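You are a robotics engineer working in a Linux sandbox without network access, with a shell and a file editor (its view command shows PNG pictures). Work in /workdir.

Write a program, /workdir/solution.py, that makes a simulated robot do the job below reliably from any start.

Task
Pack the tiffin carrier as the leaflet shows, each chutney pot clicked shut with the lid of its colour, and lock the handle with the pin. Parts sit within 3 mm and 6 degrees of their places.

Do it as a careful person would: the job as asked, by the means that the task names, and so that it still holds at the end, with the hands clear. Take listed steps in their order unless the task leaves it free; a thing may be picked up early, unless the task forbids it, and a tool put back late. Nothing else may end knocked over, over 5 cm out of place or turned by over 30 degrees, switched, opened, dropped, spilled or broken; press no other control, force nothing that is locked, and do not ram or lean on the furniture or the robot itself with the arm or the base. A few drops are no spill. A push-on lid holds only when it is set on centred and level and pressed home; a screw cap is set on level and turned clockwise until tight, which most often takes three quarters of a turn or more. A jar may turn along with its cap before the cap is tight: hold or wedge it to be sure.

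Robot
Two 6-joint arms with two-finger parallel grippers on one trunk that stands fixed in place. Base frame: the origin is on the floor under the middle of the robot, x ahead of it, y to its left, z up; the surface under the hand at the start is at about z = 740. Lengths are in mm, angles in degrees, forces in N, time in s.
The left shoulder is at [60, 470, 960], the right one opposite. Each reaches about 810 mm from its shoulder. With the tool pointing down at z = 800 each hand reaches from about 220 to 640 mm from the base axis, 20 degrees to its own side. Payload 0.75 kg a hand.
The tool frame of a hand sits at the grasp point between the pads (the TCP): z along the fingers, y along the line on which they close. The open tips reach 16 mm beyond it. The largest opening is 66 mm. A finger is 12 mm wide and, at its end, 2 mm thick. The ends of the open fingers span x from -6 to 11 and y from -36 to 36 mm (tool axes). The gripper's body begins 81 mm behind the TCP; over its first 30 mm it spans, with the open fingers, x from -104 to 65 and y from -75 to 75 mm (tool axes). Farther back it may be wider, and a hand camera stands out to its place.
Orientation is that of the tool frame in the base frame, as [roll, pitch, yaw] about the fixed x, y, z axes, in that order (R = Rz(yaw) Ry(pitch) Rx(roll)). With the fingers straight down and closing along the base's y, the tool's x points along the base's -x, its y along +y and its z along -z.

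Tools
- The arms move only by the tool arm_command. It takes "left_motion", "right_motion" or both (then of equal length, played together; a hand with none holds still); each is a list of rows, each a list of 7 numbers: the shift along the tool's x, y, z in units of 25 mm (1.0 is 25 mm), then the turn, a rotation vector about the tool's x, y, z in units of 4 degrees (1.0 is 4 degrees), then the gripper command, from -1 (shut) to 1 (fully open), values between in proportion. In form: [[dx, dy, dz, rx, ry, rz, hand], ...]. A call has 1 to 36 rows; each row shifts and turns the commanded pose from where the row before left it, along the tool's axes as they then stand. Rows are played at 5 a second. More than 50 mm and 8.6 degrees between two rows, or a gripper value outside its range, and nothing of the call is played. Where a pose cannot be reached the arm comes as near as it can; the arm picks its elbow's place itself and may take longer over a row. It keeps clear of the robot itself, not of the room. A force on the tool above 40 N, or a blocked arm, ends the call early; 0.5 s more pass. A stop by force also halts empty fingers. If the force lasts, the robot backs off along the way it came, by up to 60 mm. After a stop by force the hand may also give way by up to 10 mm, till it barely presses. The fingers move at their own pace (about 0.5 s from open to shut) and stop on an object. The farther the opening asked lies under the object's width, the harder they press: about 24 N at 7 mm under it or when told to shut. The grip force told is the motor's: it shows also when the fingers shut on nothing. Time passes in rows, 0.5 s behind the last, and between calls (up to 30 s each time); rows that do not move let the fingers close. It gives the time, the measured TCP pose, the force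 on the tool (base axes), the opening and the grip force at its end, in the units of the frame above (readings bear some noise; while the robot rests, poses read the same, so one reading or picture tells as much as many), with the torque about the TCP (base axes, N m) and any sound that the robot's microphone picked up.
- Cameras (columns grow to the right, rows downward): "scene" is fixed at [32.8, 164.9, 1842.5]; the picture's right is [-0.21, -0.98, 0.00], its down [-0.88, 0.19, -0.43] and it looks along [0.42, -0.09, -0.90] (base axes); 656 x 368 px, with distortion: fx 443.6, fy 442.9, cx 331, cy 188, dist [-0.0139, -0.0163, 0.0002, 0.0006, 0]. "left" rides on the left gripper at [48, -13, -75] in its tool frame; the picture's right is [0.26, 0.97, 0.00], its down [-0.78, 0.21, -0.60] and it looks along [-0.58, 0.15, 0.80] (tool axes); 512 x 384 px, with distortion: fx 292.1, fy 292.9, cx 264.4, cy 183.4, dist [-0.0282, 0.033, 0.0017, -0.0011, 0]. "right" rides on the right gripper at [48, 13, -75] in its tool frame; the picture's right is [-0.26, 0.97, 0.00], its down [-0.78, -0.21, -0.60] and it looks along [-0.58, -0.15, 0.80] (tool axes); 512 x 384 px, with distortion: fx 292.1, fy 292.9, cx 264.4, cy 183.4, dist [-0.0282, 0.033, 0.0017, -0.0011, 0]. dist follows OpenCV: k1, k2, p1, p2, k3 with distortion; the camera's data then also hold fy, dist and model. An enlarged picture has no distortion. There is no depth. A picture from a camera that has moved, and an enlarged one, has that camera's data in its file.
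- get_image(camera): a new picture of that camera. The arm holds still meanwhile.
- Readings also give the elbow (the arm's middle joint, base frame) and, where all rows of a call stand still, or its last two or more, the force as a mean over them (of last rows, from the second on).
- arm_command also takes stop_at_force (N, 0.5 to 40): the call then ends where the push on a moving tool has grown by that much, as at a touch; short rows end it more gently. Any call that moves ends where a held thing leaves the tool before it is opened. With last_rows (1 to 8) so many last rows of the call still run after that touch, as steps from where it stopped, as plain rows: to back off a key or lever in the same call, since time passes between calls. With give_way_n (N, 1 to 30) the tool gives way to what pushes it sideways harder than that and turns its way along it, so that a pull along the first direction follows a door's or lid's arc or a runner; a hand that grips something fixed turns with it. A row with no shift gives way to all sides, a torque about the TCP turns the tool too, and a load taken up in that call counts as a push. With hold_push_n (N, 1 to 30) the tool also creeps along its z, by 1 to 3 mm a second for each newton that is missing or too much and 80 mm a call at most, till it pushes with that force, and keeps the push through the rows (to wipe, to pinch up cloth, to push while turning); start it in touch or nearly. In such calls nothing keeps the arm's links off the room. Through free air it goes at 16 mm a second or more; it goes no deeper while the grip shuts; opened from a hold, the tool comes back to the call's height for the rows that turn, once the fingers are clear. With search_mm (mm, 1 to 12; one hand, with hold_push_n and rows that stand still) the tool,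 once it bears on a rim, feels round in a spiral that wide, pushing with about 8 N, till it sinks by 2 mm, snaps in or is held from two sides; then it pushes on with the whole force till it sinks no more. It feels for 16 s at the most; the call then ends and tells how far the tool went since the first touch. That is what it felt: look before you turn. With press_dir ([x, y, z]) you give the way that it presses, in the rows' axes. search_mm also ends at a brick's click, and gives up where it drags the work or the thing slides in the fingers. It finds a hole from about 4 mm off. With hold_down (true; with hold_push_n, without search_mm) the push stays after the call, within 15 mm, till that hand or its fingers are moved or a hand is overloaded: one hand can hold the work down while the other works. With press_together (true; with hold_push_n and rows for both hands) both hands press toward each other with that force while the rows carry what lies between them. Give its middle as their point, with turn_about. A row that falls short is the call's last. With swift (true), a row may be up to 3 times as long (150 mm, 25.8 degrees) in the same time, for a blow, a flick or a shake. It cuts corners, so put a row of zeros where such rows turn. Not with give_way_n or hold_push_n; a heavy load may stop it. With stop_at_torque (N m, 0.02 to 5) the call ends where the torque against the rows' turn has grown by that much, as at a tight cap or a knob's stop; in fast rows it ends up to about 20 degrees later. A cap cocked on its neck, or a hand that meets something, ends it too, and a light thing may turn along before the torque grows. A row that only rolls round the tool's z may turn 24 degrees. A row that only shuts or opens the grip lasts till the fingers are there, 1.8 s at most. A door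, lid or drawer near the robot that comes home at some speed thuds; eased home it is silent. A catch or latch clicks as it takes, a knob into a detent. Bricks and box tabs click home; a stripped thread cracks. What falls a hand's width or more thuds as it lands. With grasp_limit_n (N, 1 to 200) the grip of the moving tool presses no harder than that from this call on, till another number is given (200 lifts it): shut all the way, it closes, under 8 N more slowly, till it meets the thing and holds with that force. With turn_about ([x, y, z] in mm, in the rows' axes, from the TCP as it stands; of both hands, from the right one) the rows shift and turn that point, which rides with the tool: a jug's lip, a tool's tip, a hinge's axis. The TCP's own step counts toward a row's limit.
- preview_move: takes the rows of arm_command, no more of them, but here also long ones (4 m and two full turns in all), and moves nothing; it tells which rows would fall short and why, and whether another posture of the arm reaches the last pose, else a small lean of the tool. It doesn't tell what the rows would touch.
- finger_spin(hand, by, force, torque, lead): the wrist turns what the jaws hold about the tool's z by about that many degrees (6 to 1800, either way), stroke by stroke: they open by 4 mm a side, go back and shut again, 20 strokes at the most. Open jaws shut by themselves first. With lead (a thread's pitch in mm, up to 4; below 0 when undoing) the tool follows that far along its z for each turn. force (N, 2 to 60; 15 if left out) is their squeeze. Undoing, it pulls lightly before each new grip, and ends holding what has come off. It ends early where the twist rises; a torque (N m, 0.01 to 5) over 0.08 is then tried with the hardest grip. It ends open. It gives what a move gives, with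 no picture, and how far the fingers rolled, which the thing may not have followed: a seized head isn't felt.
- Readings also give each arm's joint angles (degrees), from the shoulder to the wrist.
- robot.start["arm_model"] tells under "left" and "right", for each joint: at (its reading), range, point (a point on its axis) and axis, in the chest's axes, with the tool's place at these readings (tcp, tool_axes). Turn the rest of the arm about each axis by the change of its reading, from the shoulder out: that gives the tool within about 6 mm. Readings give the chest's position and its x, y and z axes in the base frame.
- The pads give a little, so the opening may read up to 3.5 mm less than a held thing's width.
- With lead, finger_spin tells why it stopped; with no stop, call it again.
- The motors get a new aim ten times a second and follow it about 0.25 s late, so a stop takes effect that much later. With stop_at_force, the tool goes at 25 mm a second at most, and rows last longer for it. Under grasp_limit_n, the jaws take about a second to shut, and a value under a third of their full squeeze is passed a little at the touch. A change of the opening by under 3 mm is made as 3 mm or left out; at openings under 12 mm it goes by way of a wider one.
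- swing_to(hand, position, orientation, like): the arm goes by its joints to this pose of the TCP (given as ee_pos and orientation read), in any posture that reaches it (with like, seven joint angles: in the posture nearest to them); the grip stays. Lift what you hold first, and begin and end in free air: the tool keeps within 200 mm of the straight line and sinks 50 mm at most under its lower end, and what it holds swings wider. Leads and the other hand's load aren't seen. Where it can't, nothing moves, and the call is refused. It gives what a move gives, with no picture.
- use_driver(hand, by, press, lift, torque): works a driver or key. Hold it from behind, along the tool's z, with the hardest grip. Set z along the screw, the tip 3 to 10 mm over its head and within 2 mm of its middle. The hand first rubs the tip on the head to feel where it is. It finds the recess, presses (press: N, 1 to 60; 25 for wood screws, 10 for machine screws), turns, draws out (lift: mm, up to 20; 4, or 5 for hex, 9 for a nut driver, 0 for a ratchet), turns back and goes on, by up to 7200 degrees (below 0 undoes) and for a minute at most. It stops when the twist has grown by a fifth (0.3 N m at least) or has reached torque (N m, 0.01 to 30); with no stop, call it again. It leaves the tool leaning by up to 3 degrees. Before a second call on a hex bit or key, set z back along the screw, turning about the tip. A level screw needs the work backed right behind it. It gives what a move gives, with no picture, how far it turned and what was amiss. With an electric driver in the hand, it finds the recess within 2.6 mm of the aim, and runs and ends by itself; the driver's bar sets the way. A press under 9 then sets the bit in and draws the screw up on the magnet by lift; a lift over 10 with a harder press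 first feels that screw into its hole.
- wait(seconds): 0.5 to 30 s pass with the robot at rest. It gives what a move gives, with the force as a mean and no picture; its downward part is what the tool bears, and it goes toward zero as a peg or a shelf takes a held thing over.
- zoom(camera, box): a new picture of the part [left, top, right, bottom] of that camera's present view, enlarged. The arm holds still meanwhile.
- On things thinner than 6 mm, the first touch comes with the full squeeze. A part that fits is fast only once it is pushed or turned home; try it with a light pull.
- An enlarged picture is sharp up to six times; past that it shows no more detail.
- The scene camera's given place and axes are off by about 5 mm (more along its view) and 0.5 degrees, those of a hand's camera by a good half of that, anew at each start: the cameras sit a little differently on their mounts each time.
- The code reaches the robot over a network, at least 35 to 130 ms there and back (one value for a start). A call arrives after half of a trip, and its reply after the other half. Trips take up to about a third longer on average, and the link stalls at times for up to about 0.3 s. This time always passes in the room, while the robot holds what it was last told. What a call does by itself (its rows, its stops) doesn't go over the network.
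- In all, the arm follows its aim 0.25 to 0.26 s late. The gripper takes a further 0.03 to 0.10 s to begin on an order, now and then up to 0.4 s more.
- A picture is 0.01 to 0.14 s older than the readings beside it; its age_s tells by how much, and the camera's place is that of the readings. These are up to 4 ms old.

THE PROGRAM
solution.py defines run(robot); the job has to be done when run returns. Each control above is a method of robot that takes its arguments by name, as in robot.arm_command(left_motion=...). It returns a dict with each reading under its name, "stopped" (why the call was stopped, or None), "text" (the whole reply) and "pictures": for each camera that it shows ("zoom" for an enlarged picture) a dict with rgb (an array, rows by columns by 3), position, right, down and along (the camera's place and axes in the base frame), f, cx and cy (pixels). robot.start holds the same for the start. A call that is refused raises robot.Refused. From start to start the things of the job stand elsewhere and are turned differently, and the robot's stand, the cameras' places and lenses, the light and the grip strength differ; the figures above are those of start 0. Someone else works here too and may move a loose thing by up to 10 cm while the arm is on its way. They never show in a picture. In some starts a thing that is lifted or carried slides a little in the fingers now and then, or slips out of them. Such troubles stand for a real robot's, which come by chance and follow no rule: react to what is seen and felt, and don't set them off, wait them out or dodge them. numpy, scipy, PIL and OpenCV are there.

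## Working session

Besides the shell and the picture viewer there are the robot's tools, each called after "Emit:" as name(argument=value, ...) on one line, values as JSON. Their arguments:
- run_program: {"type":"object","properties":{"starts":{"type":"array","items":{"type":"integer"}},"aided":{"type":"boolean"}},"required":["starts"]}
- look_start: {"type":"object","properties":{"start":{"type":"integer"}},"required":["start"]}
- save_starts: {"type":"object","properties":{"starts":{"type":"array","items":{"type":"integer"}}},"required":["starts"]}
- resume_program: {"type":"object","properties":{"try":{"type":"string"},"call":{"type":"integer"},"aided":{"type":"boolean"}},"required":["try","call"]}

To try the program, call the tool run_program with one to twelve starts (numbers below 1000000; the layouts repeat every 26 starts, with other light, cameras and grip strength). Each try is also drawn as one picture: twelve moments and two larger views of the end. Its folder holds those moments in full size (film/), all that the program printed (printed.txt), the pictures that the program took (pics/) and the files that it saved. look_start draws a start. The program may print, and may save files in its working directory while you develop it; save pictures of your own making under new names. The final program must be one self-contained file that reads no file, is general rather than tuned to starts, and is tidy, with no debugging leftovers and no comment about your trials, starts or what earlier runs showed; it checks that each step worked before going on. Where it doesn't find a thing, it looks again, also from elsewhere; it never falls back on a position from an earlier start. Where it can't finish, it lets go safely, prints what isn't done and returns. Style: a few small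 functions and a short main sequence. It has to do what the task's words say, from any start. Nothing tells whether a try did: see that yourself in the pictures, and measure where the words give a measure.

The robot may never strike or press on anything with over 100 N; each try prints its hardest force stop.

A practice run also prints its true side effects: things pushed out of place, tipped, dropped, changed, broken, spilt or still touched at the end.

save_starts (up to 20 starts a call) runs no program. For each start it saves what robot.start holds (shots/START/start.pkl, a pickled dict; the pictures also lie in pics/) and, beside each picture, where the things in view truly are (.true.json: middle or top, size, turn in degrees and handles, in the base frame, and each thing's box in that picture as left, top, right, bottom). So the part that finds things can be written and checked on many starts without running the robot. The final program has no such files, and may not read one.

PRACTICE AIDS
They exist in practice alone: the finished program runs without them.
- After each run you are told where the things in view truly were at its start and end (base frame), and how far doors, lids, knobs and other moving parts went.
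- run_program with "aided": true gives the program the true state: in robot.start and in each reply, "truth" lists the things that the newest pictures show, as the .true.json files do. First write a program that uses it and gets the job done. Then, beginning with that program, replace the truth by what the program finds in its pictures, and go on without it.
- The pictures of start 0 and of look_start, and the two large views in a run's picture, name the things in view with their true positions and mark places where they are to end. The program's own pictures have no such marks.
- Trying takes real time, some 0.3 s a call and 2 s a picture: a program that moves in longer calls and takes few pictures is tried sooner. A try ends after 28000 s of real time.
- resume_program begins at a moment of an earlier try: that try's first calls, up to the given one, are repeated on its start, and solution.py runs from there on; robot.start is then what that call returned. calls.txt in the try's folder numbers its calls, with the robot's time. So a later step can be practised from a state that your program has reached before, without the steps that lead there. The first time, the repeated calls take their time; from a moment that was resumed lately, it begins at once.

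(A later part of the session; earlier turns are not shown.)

```bash
cd /workdir && ls -la . src dev runs && wc -l src/* && cat src/a_geo.py src/b_arm.py
```

```text
.:
total 100
drwxr-xr-x 10 agent agent  4096 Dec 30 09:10 .
drwxr-xr-x 22 root  root   4096 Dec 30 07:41 ..
drwxr-xr-x  2 agent agent  4096 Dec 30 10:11 __pycache__
drwxr-xr-x  3 agent agent  4096 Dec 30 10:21 dev
drwxr-xr-x  2 agent agent  4096 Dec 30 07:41 pics
drwxr-xr-x 27 agent agent  4096 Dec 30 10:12 runs
drwxr-xr-x 15 agent agent  4096 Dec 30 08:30 shots
-rw-r--r--  1 agent agent 60120 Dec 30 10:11 solution.py
drwxr-xr-x  2 agent agent  4096 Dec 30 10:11 src
drwxr-xr-x  3 agent agent  4096 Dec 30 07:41 start0
drwxr-xr-x  2 agent agent  4096 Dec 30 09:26 tmp

dev:
total 168
drwxr-xr-x  3 agent agent 4096 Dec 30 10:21 .
drwxr-xr-x 10 agent agent 4096 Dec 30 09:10 ..
drwxr-xr-x  2 agent agent 4096 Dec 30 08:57 __pycache__
-rwxr-xr-x  1 agent agent  125 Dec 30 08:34 build.sh
-rw-r--r--  1 agent agent 2290 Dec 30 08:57 c0.py
-rw-r--r--  1 agent agent 3156 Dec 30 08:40 cal1.py
-rw-r--r--  1 agent agent 2922 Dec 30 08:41 cal2.py
-rw-r--r--  1 agent agent 2357 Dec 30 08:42 cal3.py
-rw-r--r--  1 agent agent 1279 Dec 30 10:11 e1.py
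-rw-r--r--  1 agent agent 1779 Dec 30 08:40 ed.py
-rw-r--r--  1 agent agent 3267 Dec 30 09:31 h.py
-rw-r--r--  1 agent agent 4014 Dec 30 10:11 harness.py
-rw-r--r--  1 agent agent 2686 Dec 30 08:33 kin.py
-rwxr-xr-x  1 agent agent  113 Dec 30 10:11 mk.sh
-rw-r--r--  1 agent agent 2666 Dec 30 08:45 mot.py
-rw-r--r--  1 agent agent  314 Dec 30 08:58 o.py
-rw-r--r--  1 agent agent  930 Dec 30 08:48 plot.py
-rw-r--r--  1 agent agent 1206 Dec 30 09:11 s1.py
-rw-r--r--  1 agent agent  837 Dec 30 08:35 sheet.py
-rw-r--r--  1 agent agent 2541 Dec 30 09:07 sift1.py
-rw-r--r--  1 agent agent  972 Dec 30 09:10 t1.py
-rw-r--r--  1 agent agent 2261 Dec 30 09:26 t10.py
-rw-r--r--  1 agent agent  710 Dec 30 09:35 t11.py
-rw-r--r--  1 agent agent  433 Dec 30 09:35 t12.py
-rw-r--r--  1 agent agent 1385 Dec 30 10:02 t13.py
-rw-r--r--  1 agent agent 1387 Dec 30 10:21 t14.py
-rw-r--r--  1 agent agent 2393 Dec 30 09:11 t2.py
-rw-r--r--  1 agent agent  936 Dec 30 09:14 t3.py
-rw-r--r--  1 agent agent 1471 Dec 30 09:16 t4.py
-rw-r--r--  1 agent agent 1212 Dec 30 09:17 t5.py
-rw-r--r--  1 agent agent 1113 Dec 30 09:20 t6.py
-rw-r--r--  1 agent agent  525 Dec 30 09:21 t7.py
-rw-r--r--  1 agent agent  598 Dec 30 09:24 t8.py
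-rw-r--r--  1 agent agent  223 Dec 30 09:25 t9.py
-rw-r--r--  1 agent agent  695 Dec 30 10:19 v.py
-rw-r--r--  1 agent agent  264 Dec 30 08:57 x0.npy
-rw-r--r--  1 agent agent 2493 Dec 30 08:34 x1.py
-rw-r--r--  1 agent agent 1349 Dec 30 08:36 x2.py
-rw-r--r--  1 agent agent  620 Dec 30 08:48 x3.py
-rw-r--r--  1 agent agent  705 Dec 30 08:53 x4.py
-rw-r--r--  1 agent agent 2734 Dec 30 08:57 x5.py
-rw-r--r--  1 agent agent  897 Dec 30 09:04 x6.py

runs:
total 108
drwxr-xr-x 27 agent agent 4096 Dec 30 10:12 .
drwxr-xr-x 10 agent agent 4096 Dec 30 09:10 ..
drwxr-xr-x  4 agent agent 4096 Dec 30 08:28 001_start0
drwxr-xr-x  4 agent agent 4096 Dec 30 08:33 003_start0
drwxr-xr-x  4 agent agent 4096 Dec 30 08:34 004_start0
drwxr-xr-x  4 agent agent 4096 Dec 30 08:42 005_start0
drwxr-xr-x  4 agent agent 4096 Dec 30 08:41 005_start2
drwxr-xr-x  4 agent agent 4096 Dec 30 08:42 005_start7
drwxr-xr-x  4 agent agent 4096 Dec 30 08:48 006_start0
drwxr-xr-x  4 agent agent 4096 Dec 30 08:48 006_start3
drwxr-xr-x  4 agent agent 4096 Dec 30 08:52 007_start0
drwxr-xr-x  4 agent agent 4096 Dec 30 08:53 007_start3
drwxr-xr-x  4 agent agent 4096 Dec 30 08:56 008_start0
drwxr-xr-x  4 agent agent 4096 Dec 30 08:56 008_start3
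drwxr-xr-x  4 agent agent 4096 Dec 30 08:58 009_start0
drwxr-xr-x  4 agent agent 4096 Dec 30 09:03 010_start0
drwxr-xr-x  4 agent agent 4096 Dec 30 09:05 011_start0
drwxr-xr-x  4 agent agent 4096 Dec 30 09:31 012_start0
drwxr-xr-x  4 agent agent 4096 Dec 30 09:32 012_start1
drwxr-xr-x  4 agent agent 4096 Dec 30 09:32 012_start10
drwxr-xr-x  4 agent agent 4096 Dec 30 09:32 012_start11
drwxr-xr-x  4 agent agent 4096 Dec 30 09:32 012_start2
drwxr-xr-x  4 agent agent 4096 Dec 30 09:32 012_start4
drwxr-xr-x  4 agent agent 4096 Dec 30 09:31 012_start5
drwxr-xr-x  4 agent agent 4096 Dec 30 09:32 012_start8
drwxr-xr-x  4 agent agent 4096 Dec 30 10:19 013_start1
drwxr-xr-x  4 agent agent 4096 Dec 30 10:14 013_start8

src:
total 76
drwxr-xr-x  2 agent agent  4096 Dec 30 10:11 .
drwxr-xr-x 10 agent agent  4096 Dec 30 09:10 ..
-rw-r--r--  1 agent agent  2791 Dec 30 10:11 a_geo.py
-rw-r--r--  1 agent agent  7536 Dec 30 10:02 b_arm.py
-rw-r--r--  1 agent agent  4827 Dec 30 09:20 c_view.py
-rw-r--r--  1 agent agent  6295 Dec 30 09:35 d_shapes.py
-rw-r--r--  1 agent agent  7043 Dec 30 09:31 e_fit.py
-rw-r--r--  1 agent agent  6818 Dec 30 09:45 f_world.py
-rw-r--r--  1 agent agent 13273 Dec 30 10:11 g_plan.py
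-rw-r--r--  1 agent agent  6244 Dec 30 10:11 h_hand.py
   99 src/a_geo.py
  145 src/b_arm.py
   98 src/c_view.py
  118 src/d_shapes.py
  136 src/e_fit.py
  130 src/f_world.py
  243 src/g_plan.py
  143 src/h_hand.py
 1112 total
"""Packs the tiffin carrier as its leaflet shows and locks the handle with the pin.

Both arms first calibrate themselves on their own pictures. Every part is then found by fitting
its outline, taken with a grip planned for clearance, measured in the hand, set down and checked.
Lengths are in mm; a pose is a 4 x 4 matrix in the base frame.
"""
import copy
import functools
import itertools

import cv2
import numpy as np
from scipy import ndimage
from scipy.optimize import linear_sum_assignment
from scipy.spatial import ConvexHull, cKDTree
from scipy.spatial.transform import Rotation

X, Y, Z = np.eye(3)
TABLE = 740.0


class Trouble(Exception):
    """A step went wrong in a way that another attempt may mend."""


# ---------------------------------------------------------------- geometry

def unit(v):
    v = np.asarray(v, float)
    return v / (np.linalg.norm(v, axis=-1, keepdims=True) + 1e-12)


def shift(p):
    T = np.eye(4)
    T[:3, 3] = p
    return T


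def turn(degrees):
    """The pose that turns by a rotation vector."""
    T = np.eye(4)
    T[:3, :3] = cv2.Rodrigues(np.radians(np.asarray(degrees, float)))[0]
    return T


def frame(p, z, x):
    """The pose at p with this z axis and its x axis as near to x as can be."""
    z = unit(z)
    y = unit(np.cross(z, x))
    T = shift(p)
    T[:3, :3] = np.column_stack([np.cross(y, z), y, z])
    return T


def inv(T):
    return np.linalg.inv(T)


def carry(T, points):
    return np.asarray(points, float) @ T[:3, :3].T + T[:3, 3]


def twist(T):
    """The rotation vector of a pose, in degrees."""
    return np.degrees(cv2.Rodrigues(np.ascontiguousarray(T[:3, :3]))[0].ravel())


def yaw_of(T):
    return np.degrees(np.arctan2(T[1, 0], T[0, 0]))


def upright(p, yaw=0.0):
    return shift(p) @ turn(Z * yaw)


def blend(A, B, k):
    T = A @ turn(k * twist(inv(A) @ B))
    T[:3, 3] = A[:3, 3] + k * (B[:3, 3] - A[:3, 3])
    return T


def between(A, B, mm, degrees):
    """Poses on the straight way from A to B, B included, in steps no longer than given."""
    n = int(max(np.linalg.norm(B[:3, 3] - A[:3, 3]) / mm, np.linalg.norm(twist(inv(A) @ B)) / degrees)) + 1
    return [blend(A, B, k / n) for k in range(1, n + 1)]


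def solve(residuals, x, sigma, scales, trust=0.25):
    """Robust Gauss-Newton steps from x, one for each scale, with a prior of this sigma about zero."""
    free = np.flatnonzero(sigma)
    x = np.array(x, float)
    for scale in scales:
        r = residuals(x)
        J = np.array([residuals(x + 1e-3 * step) - r for step in np.diag(sigma)[free]]).T * 1e3
        w = trust / (scale * (1 + (r / scale) ** 2)) ** 2
        H = J.T @ (J * w[:, None]) + np.eye(len(free))
        x[free] -= sigma[free] * np.linalg.solve(H, J.T @ (w * r) + x[free] / sigma[free])
    return x


# ---------------------------------------------------------------- arms

UPPER_ARM, FOREARM, HAND = np.array([59.55, 0.0, 300.0]), 300.0, 199.7
JOINT_LOW = np.array([-120.0, -80.0, 24.0, -125.0, 14.0, -168.0])
JOINT_HIGH = np.array([120.0, 67.0, 168.0, 125.0, 121.0, 168.0])
DITHER = np.array([0.5, 1.2, -0.7, 0.7, 0.7, 0.7])
FADING = np.linspace(1.3, 0.4, 12)
WIDEST = 66.0


def forward(q):
    """The tool's pose relative to the shoulder at these joint angles."""
    return (turn(Z * q[0]) @ turn(Y * q[1]) @ shift(UPPER_ARM) @ turn(Y * q[2]) @ shift(Z * FOREARM)
            @ turn(Z * q[3]) @ turn(Y * q[4]) @ turn(Z * q[5]) @ shift(Z * HAND))


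def inverse(T):
    """The elbow-up joint angles for a tool pose relative to the shoulder; NaN where out of reach."""
    w = T[:3, 3] - HAND * T[:3, 2]
    upper, crank = np.linalg.norm(UPPER_ARM), np.arctan2(UPPER_ARM[0], UPPER_ARM[2])
    cos = (w @ w - upper ** 2 - FOREARM ** 2) / (2 * upper * FOREARM)
    if abs(cos) > 1:
        return np.full(6, np.nan)
    bend = np.arccos(cos)
    lift = np.arctan2(np.hypot(w[0], w[1]), w[2]) - np.arctan2(FOREARM * np.sin(bend), upper + FOREARM * cos)
    q = np.degrees([np.arctan2(w[1], w[0]), lift - crank, bend + crank])
    M = (turn(Z * q[0]) @ turn(Y * (q[1] + q[2]))).T @ T
    wrist = [np.arctan2(M[1, 2], M[0, 2]), np.arccos(np.clip(M[2, 2], -1, 1)), np.arctan2(M[2, 1], -M[2, 0])]
    return np.r_[q, np.degrees(wrist)]


def sag(q):
    """By how much gravity bends each soft joint beyond its command."""
    upper, fore = np.sin(np.radians([q[1] + 11, q[1] + q[2]]))
    return np.array([0.0, 0.75 * upper + 0.75 * fore, 0.5 * fore, 0.0, 0.0, 0.0])


class Arm:
    """One arm with its calibration: joint offsets, camera mount, shoulder pose and focal length."""

    SIGMA = np.array([1, .7, .7, 2.5, 2.5, 2.5, .4, .4, .4, 3, 3, 4, .5, .5, 4, 4, 3, .003])

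    def __init__(self, robot, name):
        self.robot, self.name = robot, name
        self.side = 1.0 if name == "left" else -1.0
        self.shoulder = np.array([60.0, 470.0 * self.side, 960.0])
        self.mount = frame([48, -13 * self.side, -75], [-0.58, 0.155 * self.side, 0.80], [0.259 * self.side, 0.966, 0])
        self.calibration = np.zeros(len(self.SIGMA))
        self.read(robot.start)
        self.wish, self.command, self.bias = self.q.copy(), self.q - sag(self.q), np.zeros(6)
        self.jaws, self.load, self.hold = WIDEST, None, None

    def read(self, reply):
        T = shift(reply[self.name + "_ee_pos"] - self.shoulder)
        T[:3, :3] = Rotation.from_euler("xyz", reply[self.name + "_orientation"], degrees=True).as_matrix()
        self.q, self.opening, self.reply = inverse(T), reply[self.name + "_opening"], reply

    def base(self):
        return shift(self.shoulder + self.calibration[14:17]) @ turn([*self.calibration[12:14], 0])

    def tool(self, q=None):
        """Where the tool truly is at these joint readings, by default the present ones."""
        return self.base() @ forward((self.q if q is None else q) + self.calibration[:6])

    def lens(self):
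        """The camera's pose in the tool's frame."""
        return shift(self.calibration[9:12]) @ self.mount @ turn(self.calibration[6:9])

    def joints(self, T, spare=0.0):
        """The joint readings at which the tool is truly at T, or None if it cannot get there."""
        q = inverse(inv(self.base()) @ T) - self.calibration[:6]
        return q if np.all((q > JOINT_LOW + spare) & (q < JOINT_HIGH - spare)) else None

    def mirrored(self, q):
        return np.array(q, float) * [self.side, 1, 1, self.side, 1, self.side]

    def send(self, commands, **options):
        """Plays these joint commands as rows; a call that ends early raises Trouble."""
        for start in range(0, len(commands), 36):
            part = commands[start:start + 36]
            poses = [forward(q) for q in [self.command] + part]
            steps = [inv(A) @ B for A, B in zip(poses, poses[1:])]
            rows = [[*map(float, S[:3, 3] / 25), *map(float, twist(S) / 4), 2 * self.jaws / WIDEST - 1] for S in steps]
            self.read(self.robot.arm_command(**{self.name + "_motion": rows}, **options))
            self.command = part[-1]
            if self.reply["stopped"]:
                why, self.command, self.wish = self.reply["stopped"], self.q - sag(self.q), self.q.copy()
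                self.resync()
                raise Trouble(f"the {self.name} arm stopped: {why}")

    def resync(self):
        """Sets the robot's commanded pose anew, so that it and the one kept here agree."""
        T = forward(self.command)
        like = np.insert(self.mirrored(self.command) * [-1, 1, 1, -1, 1, -1], 2, 0.0)
        try:
            self.read(self.robot.swing_to(
                hand=self.name, position=(T[:3, 3] + self.shoulder).tolist(), like=like.tolist(),
                orientation=Rotation.from_matrix(T[:3, :3]).as_euler("xyz", degrees=True).tolist()))
        except self.robot.Refused:
            pass

    def follow(self, path, dither=0.0, **options):
        """Passes through these joint readings, a row each. Dither frees the joints from their friction."""
        shakes = np.broadcast_to(dither, len(path)) * (-1.0) ** np.arange(len(path))
        self.wish = path[-1]
        commands = [q - sag(q) + self.bias + DITHER * shake for q, shake in zip([*path, path[-1]], [*shakes, 0.0])]
        self.send(commands, **options)

    def travel(self, *stops, mm=32.0):
        """Moves by the joints through these readings, gently at both ends."""
        fine = np.vstack([np.linspace(a, b, int(abs(a - b).max() / 3) + 2) for a, b in zip([self.wish, *stops], stops)])
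        steps = [inv(forward(a)) @ forward(b) for a, b in zip(fine, fine[1:])]
        run = np.r_[0, np.cumsum([max(np.linalg.norm(S[:3, 3]) / mm, np.linalg.norm(twist(S)) / 6.5) for S in steps])]
        n = int(run[-1]) + 3
        at = np.cumsum(np.minimum(np.minimum(np.arange(1, n + 1), np.arange(n, 0, -1)), 2.5))
        self.follow(list(np.column_stack([np.interp(at / at[-1] * run[-1], run, angles) for angles in fine.T])))

    def line(self, T, mm=10.0, dither=1.0, **options):
        """Moves the tool straight to T; with dither it ends by letting that die away."""
        path = [self.joints(P) for P in between(self.tool(self.wish), T, mm, 3.0)]
        if any(q is None for q in path) or abs(np.diff([self.wish] + path, axis=0)).max() > 30:
            raise Trouble(f"the {self.name} arm cannot reach")
        fading = FADING if dither else []
        self.follow(path + [path[-1]] * len(fading), dither * np.r_[np.ones(len(path)), fading], **options)

    def miss(self):
        """From where the tool is to where it should be."""
        return self.tool(self.wish)[:3, 3] - self.tool()[:3, 3]

    def settle(self, T, within=0.6, mm=10.0):
        """Brings the tool to T in free air, and learns by how much the joints stay off their commands."""
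        for _ in range(6):
            self.line(T, mm)
            if np.linalg.norm(self.miss()) < within and abs(self.wish - self.q).max() < 0.5:
                return
            self.bias = np.clip(self.bias + 0.8 * (self.wish - self.q), -2.5, 2.5)

    def set_jaws(self, opening, force=200.0):
        self.jaws = float(np.clip(opening, 0, WIDEST))
        self.send([self.command] * 2, grasp_limit_n=force)

    def look(self, box=(0, 0, 512, 384)):
        reply = self.robot.zoom(camera=self.name, box=[int(edge) for edge in box])
        return View(self, reply["pictures"]["zoom"])
```

```bash
cd /workdir && cat src/c_view.py src/d_shapes.py
```

```text
# ---------------------------------------------------------------- pictures

def finger_corners(opening):
    """The corners of each finger's hull, in the tool's frame."""
    rings = [(16.5, -4.5, 8.5, 0, 2), (-29, -22, 23, 4, 22), (-47, -28, 28, 7, 27), (-57, -22, 22, 8, 27)]
    return [np.array([[x, side * (opening / 2 + y), z] for z, x0, x1, y0, y1 in rings for x in (x0, x1) for y in (y0, y1)])
            for side in (1, -1)]


class View:
    """A picture of a hand camera, with the arm's readings at that moment."""

    def __init__(self, arm, picture):
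        self.arm, self.q, self.rgb = arm, arm.q.copy(), picture["rgb"]
        self.f, self.centre = picture["f"], np.array([picture["cx"], picture["cy"]])
        self.smooth = cv2.GaussianBlur(self.rgb.astype(np.float32), (0, 0), 0.7)
        self.clear = np.ones(self.rgb.shape[:2], np.float32)
        self.place()
        for corners in finger_corners(arm.opening):
            self.cover(carry(arm.tool(), corners), 1.5)

    def place(self):
        """Works out where the camera was, by the arm's present calibration."""
        self.pose = self.arm.tool(self.q) @ self.arm.lens()
        self.eye, self.focal = self.pose[:3, 3], self.f * (1 + self.arm.calibration[17])

    def project(self, points):
        P = (points - self.eye) @ self.pose[:3, :3]
        return self.centre + self.focal * P[..., :2] / np.maximum(P[..., 2:], 3.0)

    def pixel(self, point):
        """The size of a pixel at this point."""
        return max((point - self.eye) @ self.pose[:3, 2], 3.0) / self.focal

    def cover(self, points, margin):
        """Marks the part of the picture that a convex body hides."""
        pad = margin * np.vstack([np.eye(3), -np.eye(3)])
        hull = cv2.convexHull(self.project((points[:, None] + pad).reshape(-1, 3)).astype(np.int32))
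        cv2.fillConvexPoly(self.clear, hull, 0.0)

    def sample(self, uv):
        """Colours at these pixels, and whether each is in the picture and not hidden."""
        flat = uv.reshape(-1, uv.shape[-2], 2).astype(np.float32)
        colours, clear = (cv2.remap(image, flat, None, cv2.INTER_LINEAR) for image in (self.smooth, self.clear))
        return colours.reshape(uv.shape[:-1] + (3,)), clear.reshape(uv.shape[:-1]) > 0.99


def match_features(views):
    """Pairs of like features in two views: both views' numbers and both normalised image points."""
    sift = cv2.SIFT_create(900, contrastThreshold=0.015, enable_precise_upscale=True)
    found, pairs = [], []
    for view in views:
        mask = cv2.erode(view.clear, np.ones((15, 15))).astype(np.uint8)
        keys, marks = sift.detectAndCompute(cv2.cvtColor(view.rgb, cv2.COLOR_RGB2GRAY), mask)
        if len(keys) > 5:
            rays = (np.array([key.pt for key in keys]) - view.centre) / view.f
            found.append((views.index(view), rays, np.sqrt(marks / marks.sum(1, keepdims=True))))
    for (i, rays_i, marks_i), (j, rays_j, marks_j) in itertools.combinations(found, 2):
        cost = 1 - marks_i @ marks_j.T
        best, two = cost.argmin(1), np.partition(cost, 1, axis=1)
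        good = (two[:, 0] < 0.55 * two[:, 1]) & (cost.argmin(0)[best] == np.arange(len(best)))
        if good.sum() >= 5:
            pairs.append(np.column_stack([np.tile([i, j], (good.sum(), 1)), rays_i[good], rays_j[best[good]]]))
    return np.vstack(pairs)


def feature_rays(views, pairs):
    """For both ends of each pair: the camera's rotation, its place and the ray to the feature."""
    poses, zooms = np.array([view.pose for view in views]), np.array([view.focal / view.f for view in views])
    for end in (0, 1):
        k = pairs[:, end].astype(int)
        rays = np.column_stack([pairs[:, 2 + 2 * end:4 + 2 * end] / zooms[k, None], np.ones(len(k))])
        yield poses[k, :3, :3], poses[k, :3, 3], np.einsum("nij,nj->ni", poses[k, :3, :3], rays)


def epipolar_misses(views, pairs):
    """By how many pixels the two rays of each pair miss each other."""
    (Ra, pa, a), (Rb, pb, b) = feature_rays(views, pairs)
    na, nb = np.cross(pb - pa, a), np.cross(pb - pa, b)
    slopes = np.hstack([np.einsum("nji,nj->ni", Rb, na)[:, :2], np.einsum("nji,nj->ni", Ra, nb)[:, :2]])
    return views[0].f * np.sum(na * b, 1) / np.linalg.norm(slopes, axis=1)


def calibrate(arms, views, misses, scales, more=()):
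    """Fits both arms' calibrations, and more unknowns of these sigmas, so that misses(unknowns) vanish."""
    def residuals(x):
        for arm, c in zip(arms, x[:36].reshape(2, 18)):
            arm.calibration = c.copy()
        for view in views:
            view.place()
        return misses(x[36:])

    start = np.concatenate([arm.calibration for arm in arms] + [np.zeros(len(more))])
    x = solve(residuals, start, np.r_[Arm.SIGMA, Arm.SIGMA, more], scales)
    residuals(x)
    return x[36:]


# ---------------------------------------------------------------- the parts' shapes

def disc(radius, z, n=72, x=0.0):
    a = np.arange(n) * 2 * np.pi / n
    return np.column_stack([x + radius * np.cos(a), radius * np.sin(a), np.full(n, float(z))])


def can(radius, z0, z1, n=48):
    return np.vstack([disc(radius, z0, n), disc(radius, z1, n)])


def rod(radius, x0, x1, z=0.0, n=32):
    return can(radius, x0, x1, n)[:, [2, 0, 1]] + Z * z


def box(xs, ys, zs):
    return np.array(list(itertools.product(xs, ys, zs)), float)


def ball(radius, n=400):
    z, a = np.linspace(-1, 1, n), np.arange(n) * np.pi * (3 - 5 ** 0.5)
    return radius * np.column_stack([np.sqrt(1 - z * z) * np.cos(a), np.sqrt(1 - z * z) * np.sin(a), z])


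def span(low, high, step=4.0):
    return np.linspace(low, high, int((high - low) / step) + 2)


def beads(radius, *points):
    """Spheres as rows of x, y, z and radius; bodies to keep clear of are made of them."""
    points = np.vstack(points)
    return np.column_stack([points, np.full(len(points), float(radius))])


def carry_beads(T, body):
    return np.column_stack([carry(T, body[:, :3]), body[:, 3]])


def likeness(colours, cue):
    """From 0 to 1: how much these colours look like a part with this cue, and not like the table."""
    logs = np.log(colours + 4)
    a, b = logs[..., 0] - logs[..., 1], logs[..., 1] - logs[..., 2]
    ramp = lambda v, low, high: np.clip((v - low) / (high - low), 0, 1)
    if cue == "green":
        return ramp(-a, 0.05, 0.3) * ramp(b, -0.02, 0.1)
    if cue == "red":
        return ramp(1.3 * a - b, 0.15, 0.55)
    if cue == "food":
        return ramp(b - 1.3 * a, 0.08, 0.3) * ramp(a, -0.15, -0.05)
    if cue == "black":
        return ramp(-logs[..., 0], -5.0, -4.3) * ramp(-a - b, -0.6, -0.3)
    if cue == "vivid":
        return ramp(abs(1.3 * a - b), 0.18, 0.32)
    if cue == "paper":
        return ramp(logs[..., 1], 4.6, 4.9) * ramp(-a - b, -0.6, -0.3)
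    return ramp(-a - b, -0.6, -0.15)


class Shape:
    """A rigid part as convex pieces, each with the colour cue of its outline ("any": just an edge).

    The first piece's cue and its middle height serve to find the part. body is what a hand must keep clear
    of, rest the height of its origin above the table, period the turn after which it looks the same (0: it
    is round), freedom the sigma of its pose as it lies about, and slack how far its outline may stray.
    """

    def __init__(self, name, pieces, body=(), rest=0.0, period=0, freedom=(8, 8, 5, 0, 0, 0), slack=0.15):
        self.name, self.pieces, self.rest, self.period = name, pieces, rest, period
        self.body, self.freedom, self.slack = np.vstack([np.zeros((0, 4)), *body]), np.array(freedom, float), slack
        self.corners = np.vstack([points for points, _ in pieces])
        self.middle = (self.corners.min(0) + self.corners.max(0)) / 2
        self.hull = np.vstack([self.corners, self.corners[self.corners[:, 2] < 100] * [1, 1, 0]])
        self.size = np.linalg.norm(self.corners - self.middle, axis=1).max()


RIM, RIM_HEIGHT, TIN_FLOOR, PITCH = 61.5, 47.5, 3.0, 40.4
POST, POST_TOP, HOLE_HEIGHT = 67.5, 174.3, 159.5
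TURNING = (8, 8, 3, 0, 0, 6)

TIN = Shape("tin", [(disc(RIM, RIM_HEIGHT, 96), "steel")]
            + [(box([62 * sx, 75 * sx], [8.2 * sy, 10.7 * sy], [44]), "steel") for sx in (1, -1) for sy in (1, -1)],
            [beads(1, *(disc(RIM - 1, z, 96) for z in span(12, 47, 8))), beads(3, box([-72, -66, 66, 72], [-9, 9], [41]))],
            period=180, freedom=TURNING)
INSIDES = [
    Shape("ribbed tin", [(box([-48, 48], [15 * s, 17 * s], [18]), "any") for s in (1, -1)],
          [beads(1, box(span(-48, 48), [-16, 16], [17]))]),
    Shape("three-well tin", [(disc(r, 11, 48, x), "any") for x in (-38, 0, 38) for r in (17, 19)],
          [beads(1, *(disc(18, 10, 24, x) for x in (-38, 0, 38)))]),
    Shape("quartered tin", [(box([-56, 56], [-1, 1], [25]), "any"), (box([-1, 1], [-56, 56], [25]), "any")],
          [beads(1, box(span(-58, 58), [0], [18, 24]), box([0], span(-58, 58), [18, 24]))])]
TINS = [Shape(inside.name, TIN.pieces, [TIN.body, inside.body], period=180, freedom=TURNING) for inside in INSIDES]

BASE = Shape("base", [(disc(72, 6, 96), "steel")])
POSTS = Shape("uprights", [(np.vstack([box([s * (POST - 1.25), s * (POST + 1.25)], [-7, 7], [130, 166.3]),
                                       box([s * (POST - 1), s * (POST + 1)], [-2.4, 2.4], [POST_TOP])]), "any") for s in (1, -1)])
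CARRIER = Shape("carrier", BASE.pieces + POSTS.pieces,
                [beads(5, disc(67, 6, 64)), beads(1.3, box([-POST, POST], [-5.7, 0, 5.7], span(10, POST_TOP - 1)))],
                period=180, freedom=TURNING)
LID = Shape("tiffin lid", [(disc(62, 9, 96), "steel"), (can(15, 9, 19), "black")],
            [beads(3, *(disc(r, 6, 64) for r in (25, 42, 59)), disc(12, 16, 16))], freedom=(8, 8, 3, 0, 0, 0))
HANDLE = Shape("handle", [(box([-78, 78], [-14, 14], [2.5]), "steel"),
                          (np.vstack([rod(9, -33.5, 33.5, 44), rod(7.5, -35, 35, 44)]), "black")],
               [beads(2, box(span(-76, 76), [-12, 0, 12], [1])), beads(3, box([-46, 46], [-8, 8], span(4, 44))),
                beads(9, box(span(-36, 36), [0], [44]))], rest=20.6, period=180, freedom=TURNING)
PIN = Shape("pin", [(rod(3, -78, 77), "steel"), (np.vstack([rod(9, -100.5, -81.5), rod(7.5, -102, -80)]), "black")],
            [beads(3, box(span(-78, 77), [0], [0])), beads(9, box(span(-95, -87), [0], [0]))],
            rest=24.2, period=360, freedom=TURNING)
STAND = beads(2, box(span(-90, 90, 6), span(-22, 22, 6), [6]), box([-66, -60, -54, 54, 60, 66], span(-22, 22), [20]))

ROLL = Shape("cheela roll", [(rod(12.8, -34.5, 34.5), "food")],
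             [beads(13, box(span(-22, 22), [0], [0])), beads(4, rod(9, -31, 31, n=10))],
             rest=12.6, period=180, freedom=(8, 8, 5, 0, 6, 8), slack=0.4)
LADDOO = Shape("laddoo", [(ball(16.6), "food")], [beads(17, np.zeros(3))], rest=16.3, slack=0.4)
POTS = {colour: Shape(colour + " pot", [(can(16, 0, 26.5), colour)], [beads(3, can(13, 3, 24, 20), can(13, 10, 17, 20))])
        for colour in ("green", "red")}
CAPS = {colour: Shape(colour + " lid", [(can(17.7, 0, 9.8), colour)], [beads(5, disc(12.8, 5, 16), disc(4, 5, 4))])
        for colour in ("green", "red")}
```

```bash
cd /workdir && cat src/e_fit.py src/f_world.py
```

```text
# ---------------------------------------------------------------- finding and fitting

def outline(view, points, T):
    """Points along a convex piece's outline in a view, with their pixels and outward normals."""
    uv = view.project(carry(T, points))
    k = cv2.convexHull(uv.astype(np.float32), returnPoints=False)[:, 0]
    k = np.r_[k, k[0]]
    sides = np.diff(uv[k], axis=0)
    run = np.r_[0, np.cumsum(np.linalg.norm(sides, axis=1))]
    n = int(np.clip(run[-1] / 4, 12, 100))
    at = (np.arange(n) + 0.5) * run[-1] / n
    P = np.column_stack([np.interp(at, run, points[k, axis]) for axis in range(3)])
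    along = unit(sides[np.minimum(np.searchsorted(run, at, "right"), len(sides)) - 1])
    return P, view.project(carry(T, P)), np.column_stack([along[:, 1], -along[:, 0]])


def edge_marks(view, shape, T, reach):
    """For each outline point in sight: the point, the edge's pixel, the normal, the edge's offset in mm
    and whether there is a likely edge within reach at all."""
    mm = view.pixel(carry(T, shape.middle))
    far = max(reach / mm, 1.5)
    step = max(0.5, far / 24)
    wide = max(4, round(0.5 / mm / step))
    s = np.arange(-round(far / step) - wide, round(far / step) + wide + 1) * step
    marks = [np.zeros((0, 9))]
    for points, cue in shape.pieces:
        P, uv, normal = outline(view, points, T)
        colours, clear = view.sample(uv[:, None] + normal[:, None] * s[:, None])
        pair = lambda a, k: (a[:, wide - k:len(s) - wide - k], a[:, wide + k:len(s) - wide + k])
        strength = np.linalg.norm(np.subtract(*pair(colours, 1)), axis=2)
        if cue == "any":
            likely = np.linalg.norm(np.subtract(*pair(np.log(colours + 20), 3)), axis=2) / 0.3
        else:
            likely = np.subtract(*pair(likeness(colours, cue), wide)) / 0.7
        likely = np.clip(likely, 0, 1) * np.logical_and(*pair(clear, wide))
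        k = np.argmax((np.sqrt(strength) * likely * np.exp(-(s[wide:-wide] / far) ** 2))[:, 1:-1], 1) + 1
        rows = np.arange(len(k))
        low, peak, high = (strength[rows, k + d] for d in (-1, 0, 1))
        offset = s[wide:-wide][k] + step * np.clip((low - high) / np.minimum(2 * (low - 2 * peak + high), -1e-3), -1, 1)
        found = likely[rows, k] > 0.3
        if cue != "any" or reach <= 2:
            marks.append(np.column_stack([P, uv + normal * offset[:, None], normal, offset * mm, found])[clear[:, len(s) // 2]])
    return np.vstack(marks)


def mark_misses(view, T, marks):
    """By how many pixels the outline at pose T misses these edge marks."""
    return np.sum((view.project(carry(T, marks[:, :3])) - marks[:, 3:5]) * marks[:, 5:7], axis=1)


def nudge(T, x, about):
    return about @ shift(x[:3]) @ turn(x[3:]) @ inv(about) @ T


def views_of(views, shape, T, most=8):
    """Those views that show this place best."""
    point = carry(T, shape.middle)
    seen = [view for view in views if view.sample(view.project(point[None]))[1][0]]
    return sorted(seen, key=lambda view: view.pixel(point) / unit(view.eye - point)[2] ** 2)[:most]


def support(views, shape, T):
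    """The share of the outline in sight that has an edge right on it; 0 if too little is in sight."""
    hits = []
    for view in views:
        near = 2 * shape.slack + max(0.25, 0.7 * view.pixel(carry(T, shape.middle)))
        marks = edge_marks(view, shape, T, min(2.0, 2 * near))
        hits += list(marks[:, 8] * (abs(marks[:, 7]) < near))
    return np.mean(hits) if len(hits) >= 15 else 0.0


def fit(views, shape, T, sigma=None, about=None, reach=8.0):
    """The pose near T at which the shape's outline lies on the pictures' edges, and its support.

    sigma tells how free the pose is along and about the axes of the frame about (by default the part's own).
    """
    sigma = shape.freedom if sigma is None else np.array(sigma, float)
    about = T if about is None else about
    x = np.zeros(6)
    for reach in np.geomspace(reach, 1.0, 6) if views else ():
        now = nudge(T, x, about)
        seen = [(view, view.pixel(carry(now, shape.middle)), edge_marks(view, shape, now, reach)) for view in views]
        seen = [(view, mm, marks[marks[:, 8] > 0]) for view, mm, marks in seen]

        def misses(x):
            moved = nudge(T, x, about)
            return np.concatenate([mark_misses(view, moved, marks) * mm / np.hypot(shape.slack, 0.4 * mm)
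                                   for view, mm, marks in seen])

        x = solve(misses, x, sigma, [1.5 * reach] * 2, trust=0.3 * reach)
    return nudge(T, x, about), support(views, shape, nudge(T, x, about))


def plan_view(views, cue, xs, ys, z, steep=8, doubt=1e-3):
    """The mean likeness of each point of a level grid over the views, the steep ones counting most."""
    grid = np.dstack([*np.meshgrid(xs, ys, indexing="ij"), np.full((len(xs), len(ys)), z)]).astype(np.float32)
    total, weight = np.zeros((2,) + grid.shape[:2], np.float32)
    for view in views:
        colours, clear = view.sample(view.project(grid))
        w = clear * unit(view.eye - grid)[..., 2] ** steep
        total += w * likeness(colours, cue)
        weight += w
    return total / np.maximum(weight, doubt)


def stencil(shape, yaw, step):
    """A filter that answers to the shape's outline from above: plus just inside it, minus just outside."""
    cue, half = shape.pieces[0][1], int((np.linalg.norm(shape.corners[:, :2], axis=1).max() + 8) / step)
    cover = np.zeros((16 * half + 8,) * 2, np.uint8)
    for points, _ in shape.pieces:
        if abs(points[:, 2].mean() - shape.pieces[0][0][:, 2].mean()) < 5:
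            flat = carry(turn(Z * yaw), points)[:, 1::-1] * 8 / step + 8 * half + 4
            cv2.fillConvexPoly(cover, cv2.convexHull(flat.astype(np.int32)), 255)
    cover = cv2.resize(cover.astype(np.float32), (2 * half + 1,) * 2, interpolation=cv2.INTER_AREA)
    kernel = cv2.GaussianBlur(cover, (0, 0), 1.0 / step) - cv2.GaussianBlur(cover, (0, 0), 4.0 / step)
    return 2 * kernel / abs(kernel).sum()


def find(views, shape, low, high, count, z=None):
    """Up to count fitted poses of the shape between these corners of the table, each with its support."""
    step, z = 2.0, TABLE + shape.rest if z is None else z
    xs, ys = (np.arange(a - shape.size, b + shape.size, step) for a, b in zip(low, high))
    image = plan_view(views, shape.pieces[0][1], xs, ys, z + shape.pieces[0][0][:, 2].mean())
    best, yaws = np.zeros((2,) + image.shape, np.float32)
    for yaw in np.arange(0, max(shape.period, 1), 150 / shape.size):
        answer = cv2.filter2D(image, -1, stencil(shape, yaw, step), borderType=cv2.BORDER_REPLICATE)
        yaws[answer > best], best = yaw, np.maximum(best, answer)
    found = []
    for _ in range(count):
        i, j = np.unravel_index(best.argmax(), best.shape)
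        T = upright([xs[i], ys[j], z], yaws[i, j])
        found.append(fit(views_of(views, shape, T), shape, T, reach=6.0))
        cv2.circle(best, (int(j), int(i)), int(0.8 * shape.size / step), 0.0, -1)
    return sorted(found, key=lambda pair: -pair[1])


# ---------------------------------------------------------------- the table and what is on it

SURVEY = [(-50, 25, 50, -10, 110, -100), (-10, 15, 95, -60, 90, -60), (-65, 10, 80, 10, 90, -50), (-65, 5, 90, 15, 85, -15),
          (-65, 10, 90, 50, 80, 50), (-65, 5, 105, 65, 45, 100), (-65, -5, 100, 35, 45, 115), (-55, 35, 55, 40, 95, 140),
          (-55, 35, 45, 50, 90, 135), (15, 25, 65, 15, 105, 130), (25, 0, 100, -5, 65, 100), (45, -20, 115, -15, 105, 65),
          (45, -10, 125, -55, 85, -20), (25, -10, 120, -60, 65, -30), (40, -5, 115, -60, 75, -80), (25, 25, 70, -55, 70, -110)]
PARK = (20, -35, 120, 0, 90, 0)
AREA = (220, -480), (800, 720)
LEAFLET_SLOPE = 1.75
KIT = [CARRIER, *TINS, LID, HANDLE, PIN, *[LADDOO] * 4, *[ROLL] * 3, *[POTS["green"]] * 2, POTS["red"], *[CAPS["green"]] * 2, CAPS["red"]]


class Thing:
    """A part of the kit. Its pose is None while it is not found; once packed, it moves with the carrier."""

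    def __init__(self, shape):
        self.shape, self.name, self.pose, self.packed = shape, shape.name, None, False

    def body(self):
        return carry_beads(self.pose, self.shape.body)


class World:
    """Both arms, the parts of the kit, and everything else as spheres to keep clear of."""

    def __init__(self, robot):
        self.arms = self.left, self.right = Arm(robot, "left"), Arm(robot, "right")
        self.things = [Thing(shape) for shape in KIT]
        self.carrier, self.clutter, self.ground = self.things[0], np.zeros((0, 4)), np.zeros((0, 3))

    def of(self, shape):
        return [thing for thing in self.things if thing.shape is shape]

    def obstacles(self, but=None):
        return np.vstack([self.clutter] + [thing.body() for thing in self.things if thing is not but and thing.pose is not None])

    def move_carrier(self, pose):
        change = pose @ inv(self.carrier.pose)
        for thing in self.things:
            if thing.packed or thing is self.carrier:
                thing.pose = change @ thing.pose


def convincing(shape, share):
    return share > (0.4 if shape.pieces[0][1] in ("steel", "any") else 0.55)


def candidates(views, shape, count, taken):
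    """Up to count convincing poses of the shape on the table that are not where another thing is."""
    poses = []
    for T, share in find(views, shape, *AREA, 2 * count + 4):
        middle = carry(T, shape.middle)
        if convincing(shape, share) and all(np.linalg.norm((middle - other)[:2]) > 22 for other in taken):
            poses.append(T)
            taken = taken + [middle]
    return poses[:count]


def turn_to_posts(views, T):
    """The pose of a carrier whose base is at T, turned so that its uprights match the pictures."""
    views = views_of(views, POSTS, T, 6)
    T = max((upright(T[:3, 3], yaw) for yaw in np.arange(0, 180, 1.0)), key=lambda T: support(views, POSTS, T))
    return fit(views, CARRIER, T, reach=2.0)[0]


def identify(world, views):
    """Gives every thing without a pose one from these views, if it can be found."""
    def taken():
        return [carry(thing.pose, thing.shape.middle) for thing in world.things if thing.pose is not None]

    if world.carrier.pose is None:
        for T in candidates(views, BASE, 1, taken()):
            world.carrier.pose = turn_to_posts(views, T)
    tins = [(thing, inside) for thing, inside in zip(world.things[1:], INSIDES) if thing.pose is None]
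    poses = candidates(views, TIN, len(tins), taken()) if tins else []
    match = np.array([[support(views_of(views, TIN, T), inside, T) for T in poses] for _, inside in tins])
    for i, j in zip(*linear_sum_assignment(-match.reshape(len(tins), len(poses)))):
        tins[i][0].pose = poses[j]
    for shape in dict.fromkeys(KIT[4:]):
        missing = [thing for thing in world.of(shape) if thing.pose is None]
        for thing, T in zip(missing, candidates(views, shape, len(missing), taken()) if missing else []):
            thing.pose = T


def refine(world, views, pairs):
    """Fits the calibration and all poses together to the features and the outlines, with the table level."""
    things = [thing for thing in world.things if thing.pose is not None]
    flat = [thing.shape in (CARRIER, LID, *TINS) for thing in things]
    sigma = np.array([thing.shape.freedom for thing in things])
    sigma[flat, 2] = 0.4
    for _ in range(2):
        seen = [[(view, marks[marks[:, 8] > 0]) for view in views_of(views, thing.shape, thing.pose, 12)
                 for marks in [edge_marks(view, thing.shape, thing.pose, 2.0)]] for thing in things]
        for thing in itertools.compress(things, flat):
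            thing.pose[2, 3] = TABLE
        poses = lambda x: [nudge(thing.pose, d, thing.pose) for thing, d in zip(things, x.reshape(-1, 6))]

        def misses(x):
            return np.concatenate([epipolar_misses(views, pairs)] + [
                mark_misses(view, T, marks) * 0.25 / (thing.shape.slack + 0.2)
                for thing, T, sights in zip(things, poses(x), seen) for view, marks in sights])

        for thing, T in zip(things, poses(calibrate(world.arms, views, misses, [2.0, 0.7, 0.5], sigma.ravel()))):
            thing.pose = T


def map_clutter(world, views):
    """Maps the bare table, and the heights of what is not of the kit: leaflets, the board, tall coloured things."""
    xs, ys = (np.arange(a - 80, b + 80, 6.0) for a, b in zip(*AREA))
    for view, thing in itertools.product(views, world.things):
        if thing.pose is not None:
            view.cover(carry(thing.pose, thing.shape.hull), 3.0)
    covered = plan_view(views, "steel", xs, ys, TABLE + 4) > 0.7
    paper = ndimage.binary_closing(covered & (plan_view(views, "paper", xs, ys, TABLE, 3) > 0.25), np.ones((5, 3)))
    paper = ndimage.binary_opening(paper & (xs > world.carrier.pose[0, 3])[:, None], np.ones((15, 5)))
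    depth = np.cumsum(np.cumsum(paper, 0) > 0, 0) * 6.0
    heights = np.maximum(covered * 8.0, np.where(depth < 190, np.minimum(depth * LEAFLET_SLOPE, 280), 0))
    for z in range(50, 120, 10):
        tall = ndimage.binary_opening(plan_view(views, "vivid", xs, ys, TABLE + z, 1, 2.0) > 0.6, np.ones((3, 3)))
        heights[tall & (heights < z)] = z
    zs = np.arange(4, 280, 8.0)
    full = heights[..., None] > zs
    skin = full & ~ndimage.binary_erosion(full, border_value=1)
    skin[..., 0] &= ~ndimage.binary_erosion(full[..., 0], iterations=2, border_value=1)
    stands = [carry_beads(upright([*thing.pose[:2, 3], TABLE], yaw_of(thing.pose)), STAND)
              for thing in world.of(HANDLE) + world.of(PIN) if thing.pose is not None]
    world.clutter = np.vstack([beads(4, box(xs, ys, TABLE + zs)[skin.ravel()]), *stands])
    world.clutter[world.clutter[:, 2] > TABLE + 25, 3] = 8
    world.ground = box(xs, ys, [TABLE])[ndimage.binary_erosion(heights == 0, iterations=4).ravel()]
```

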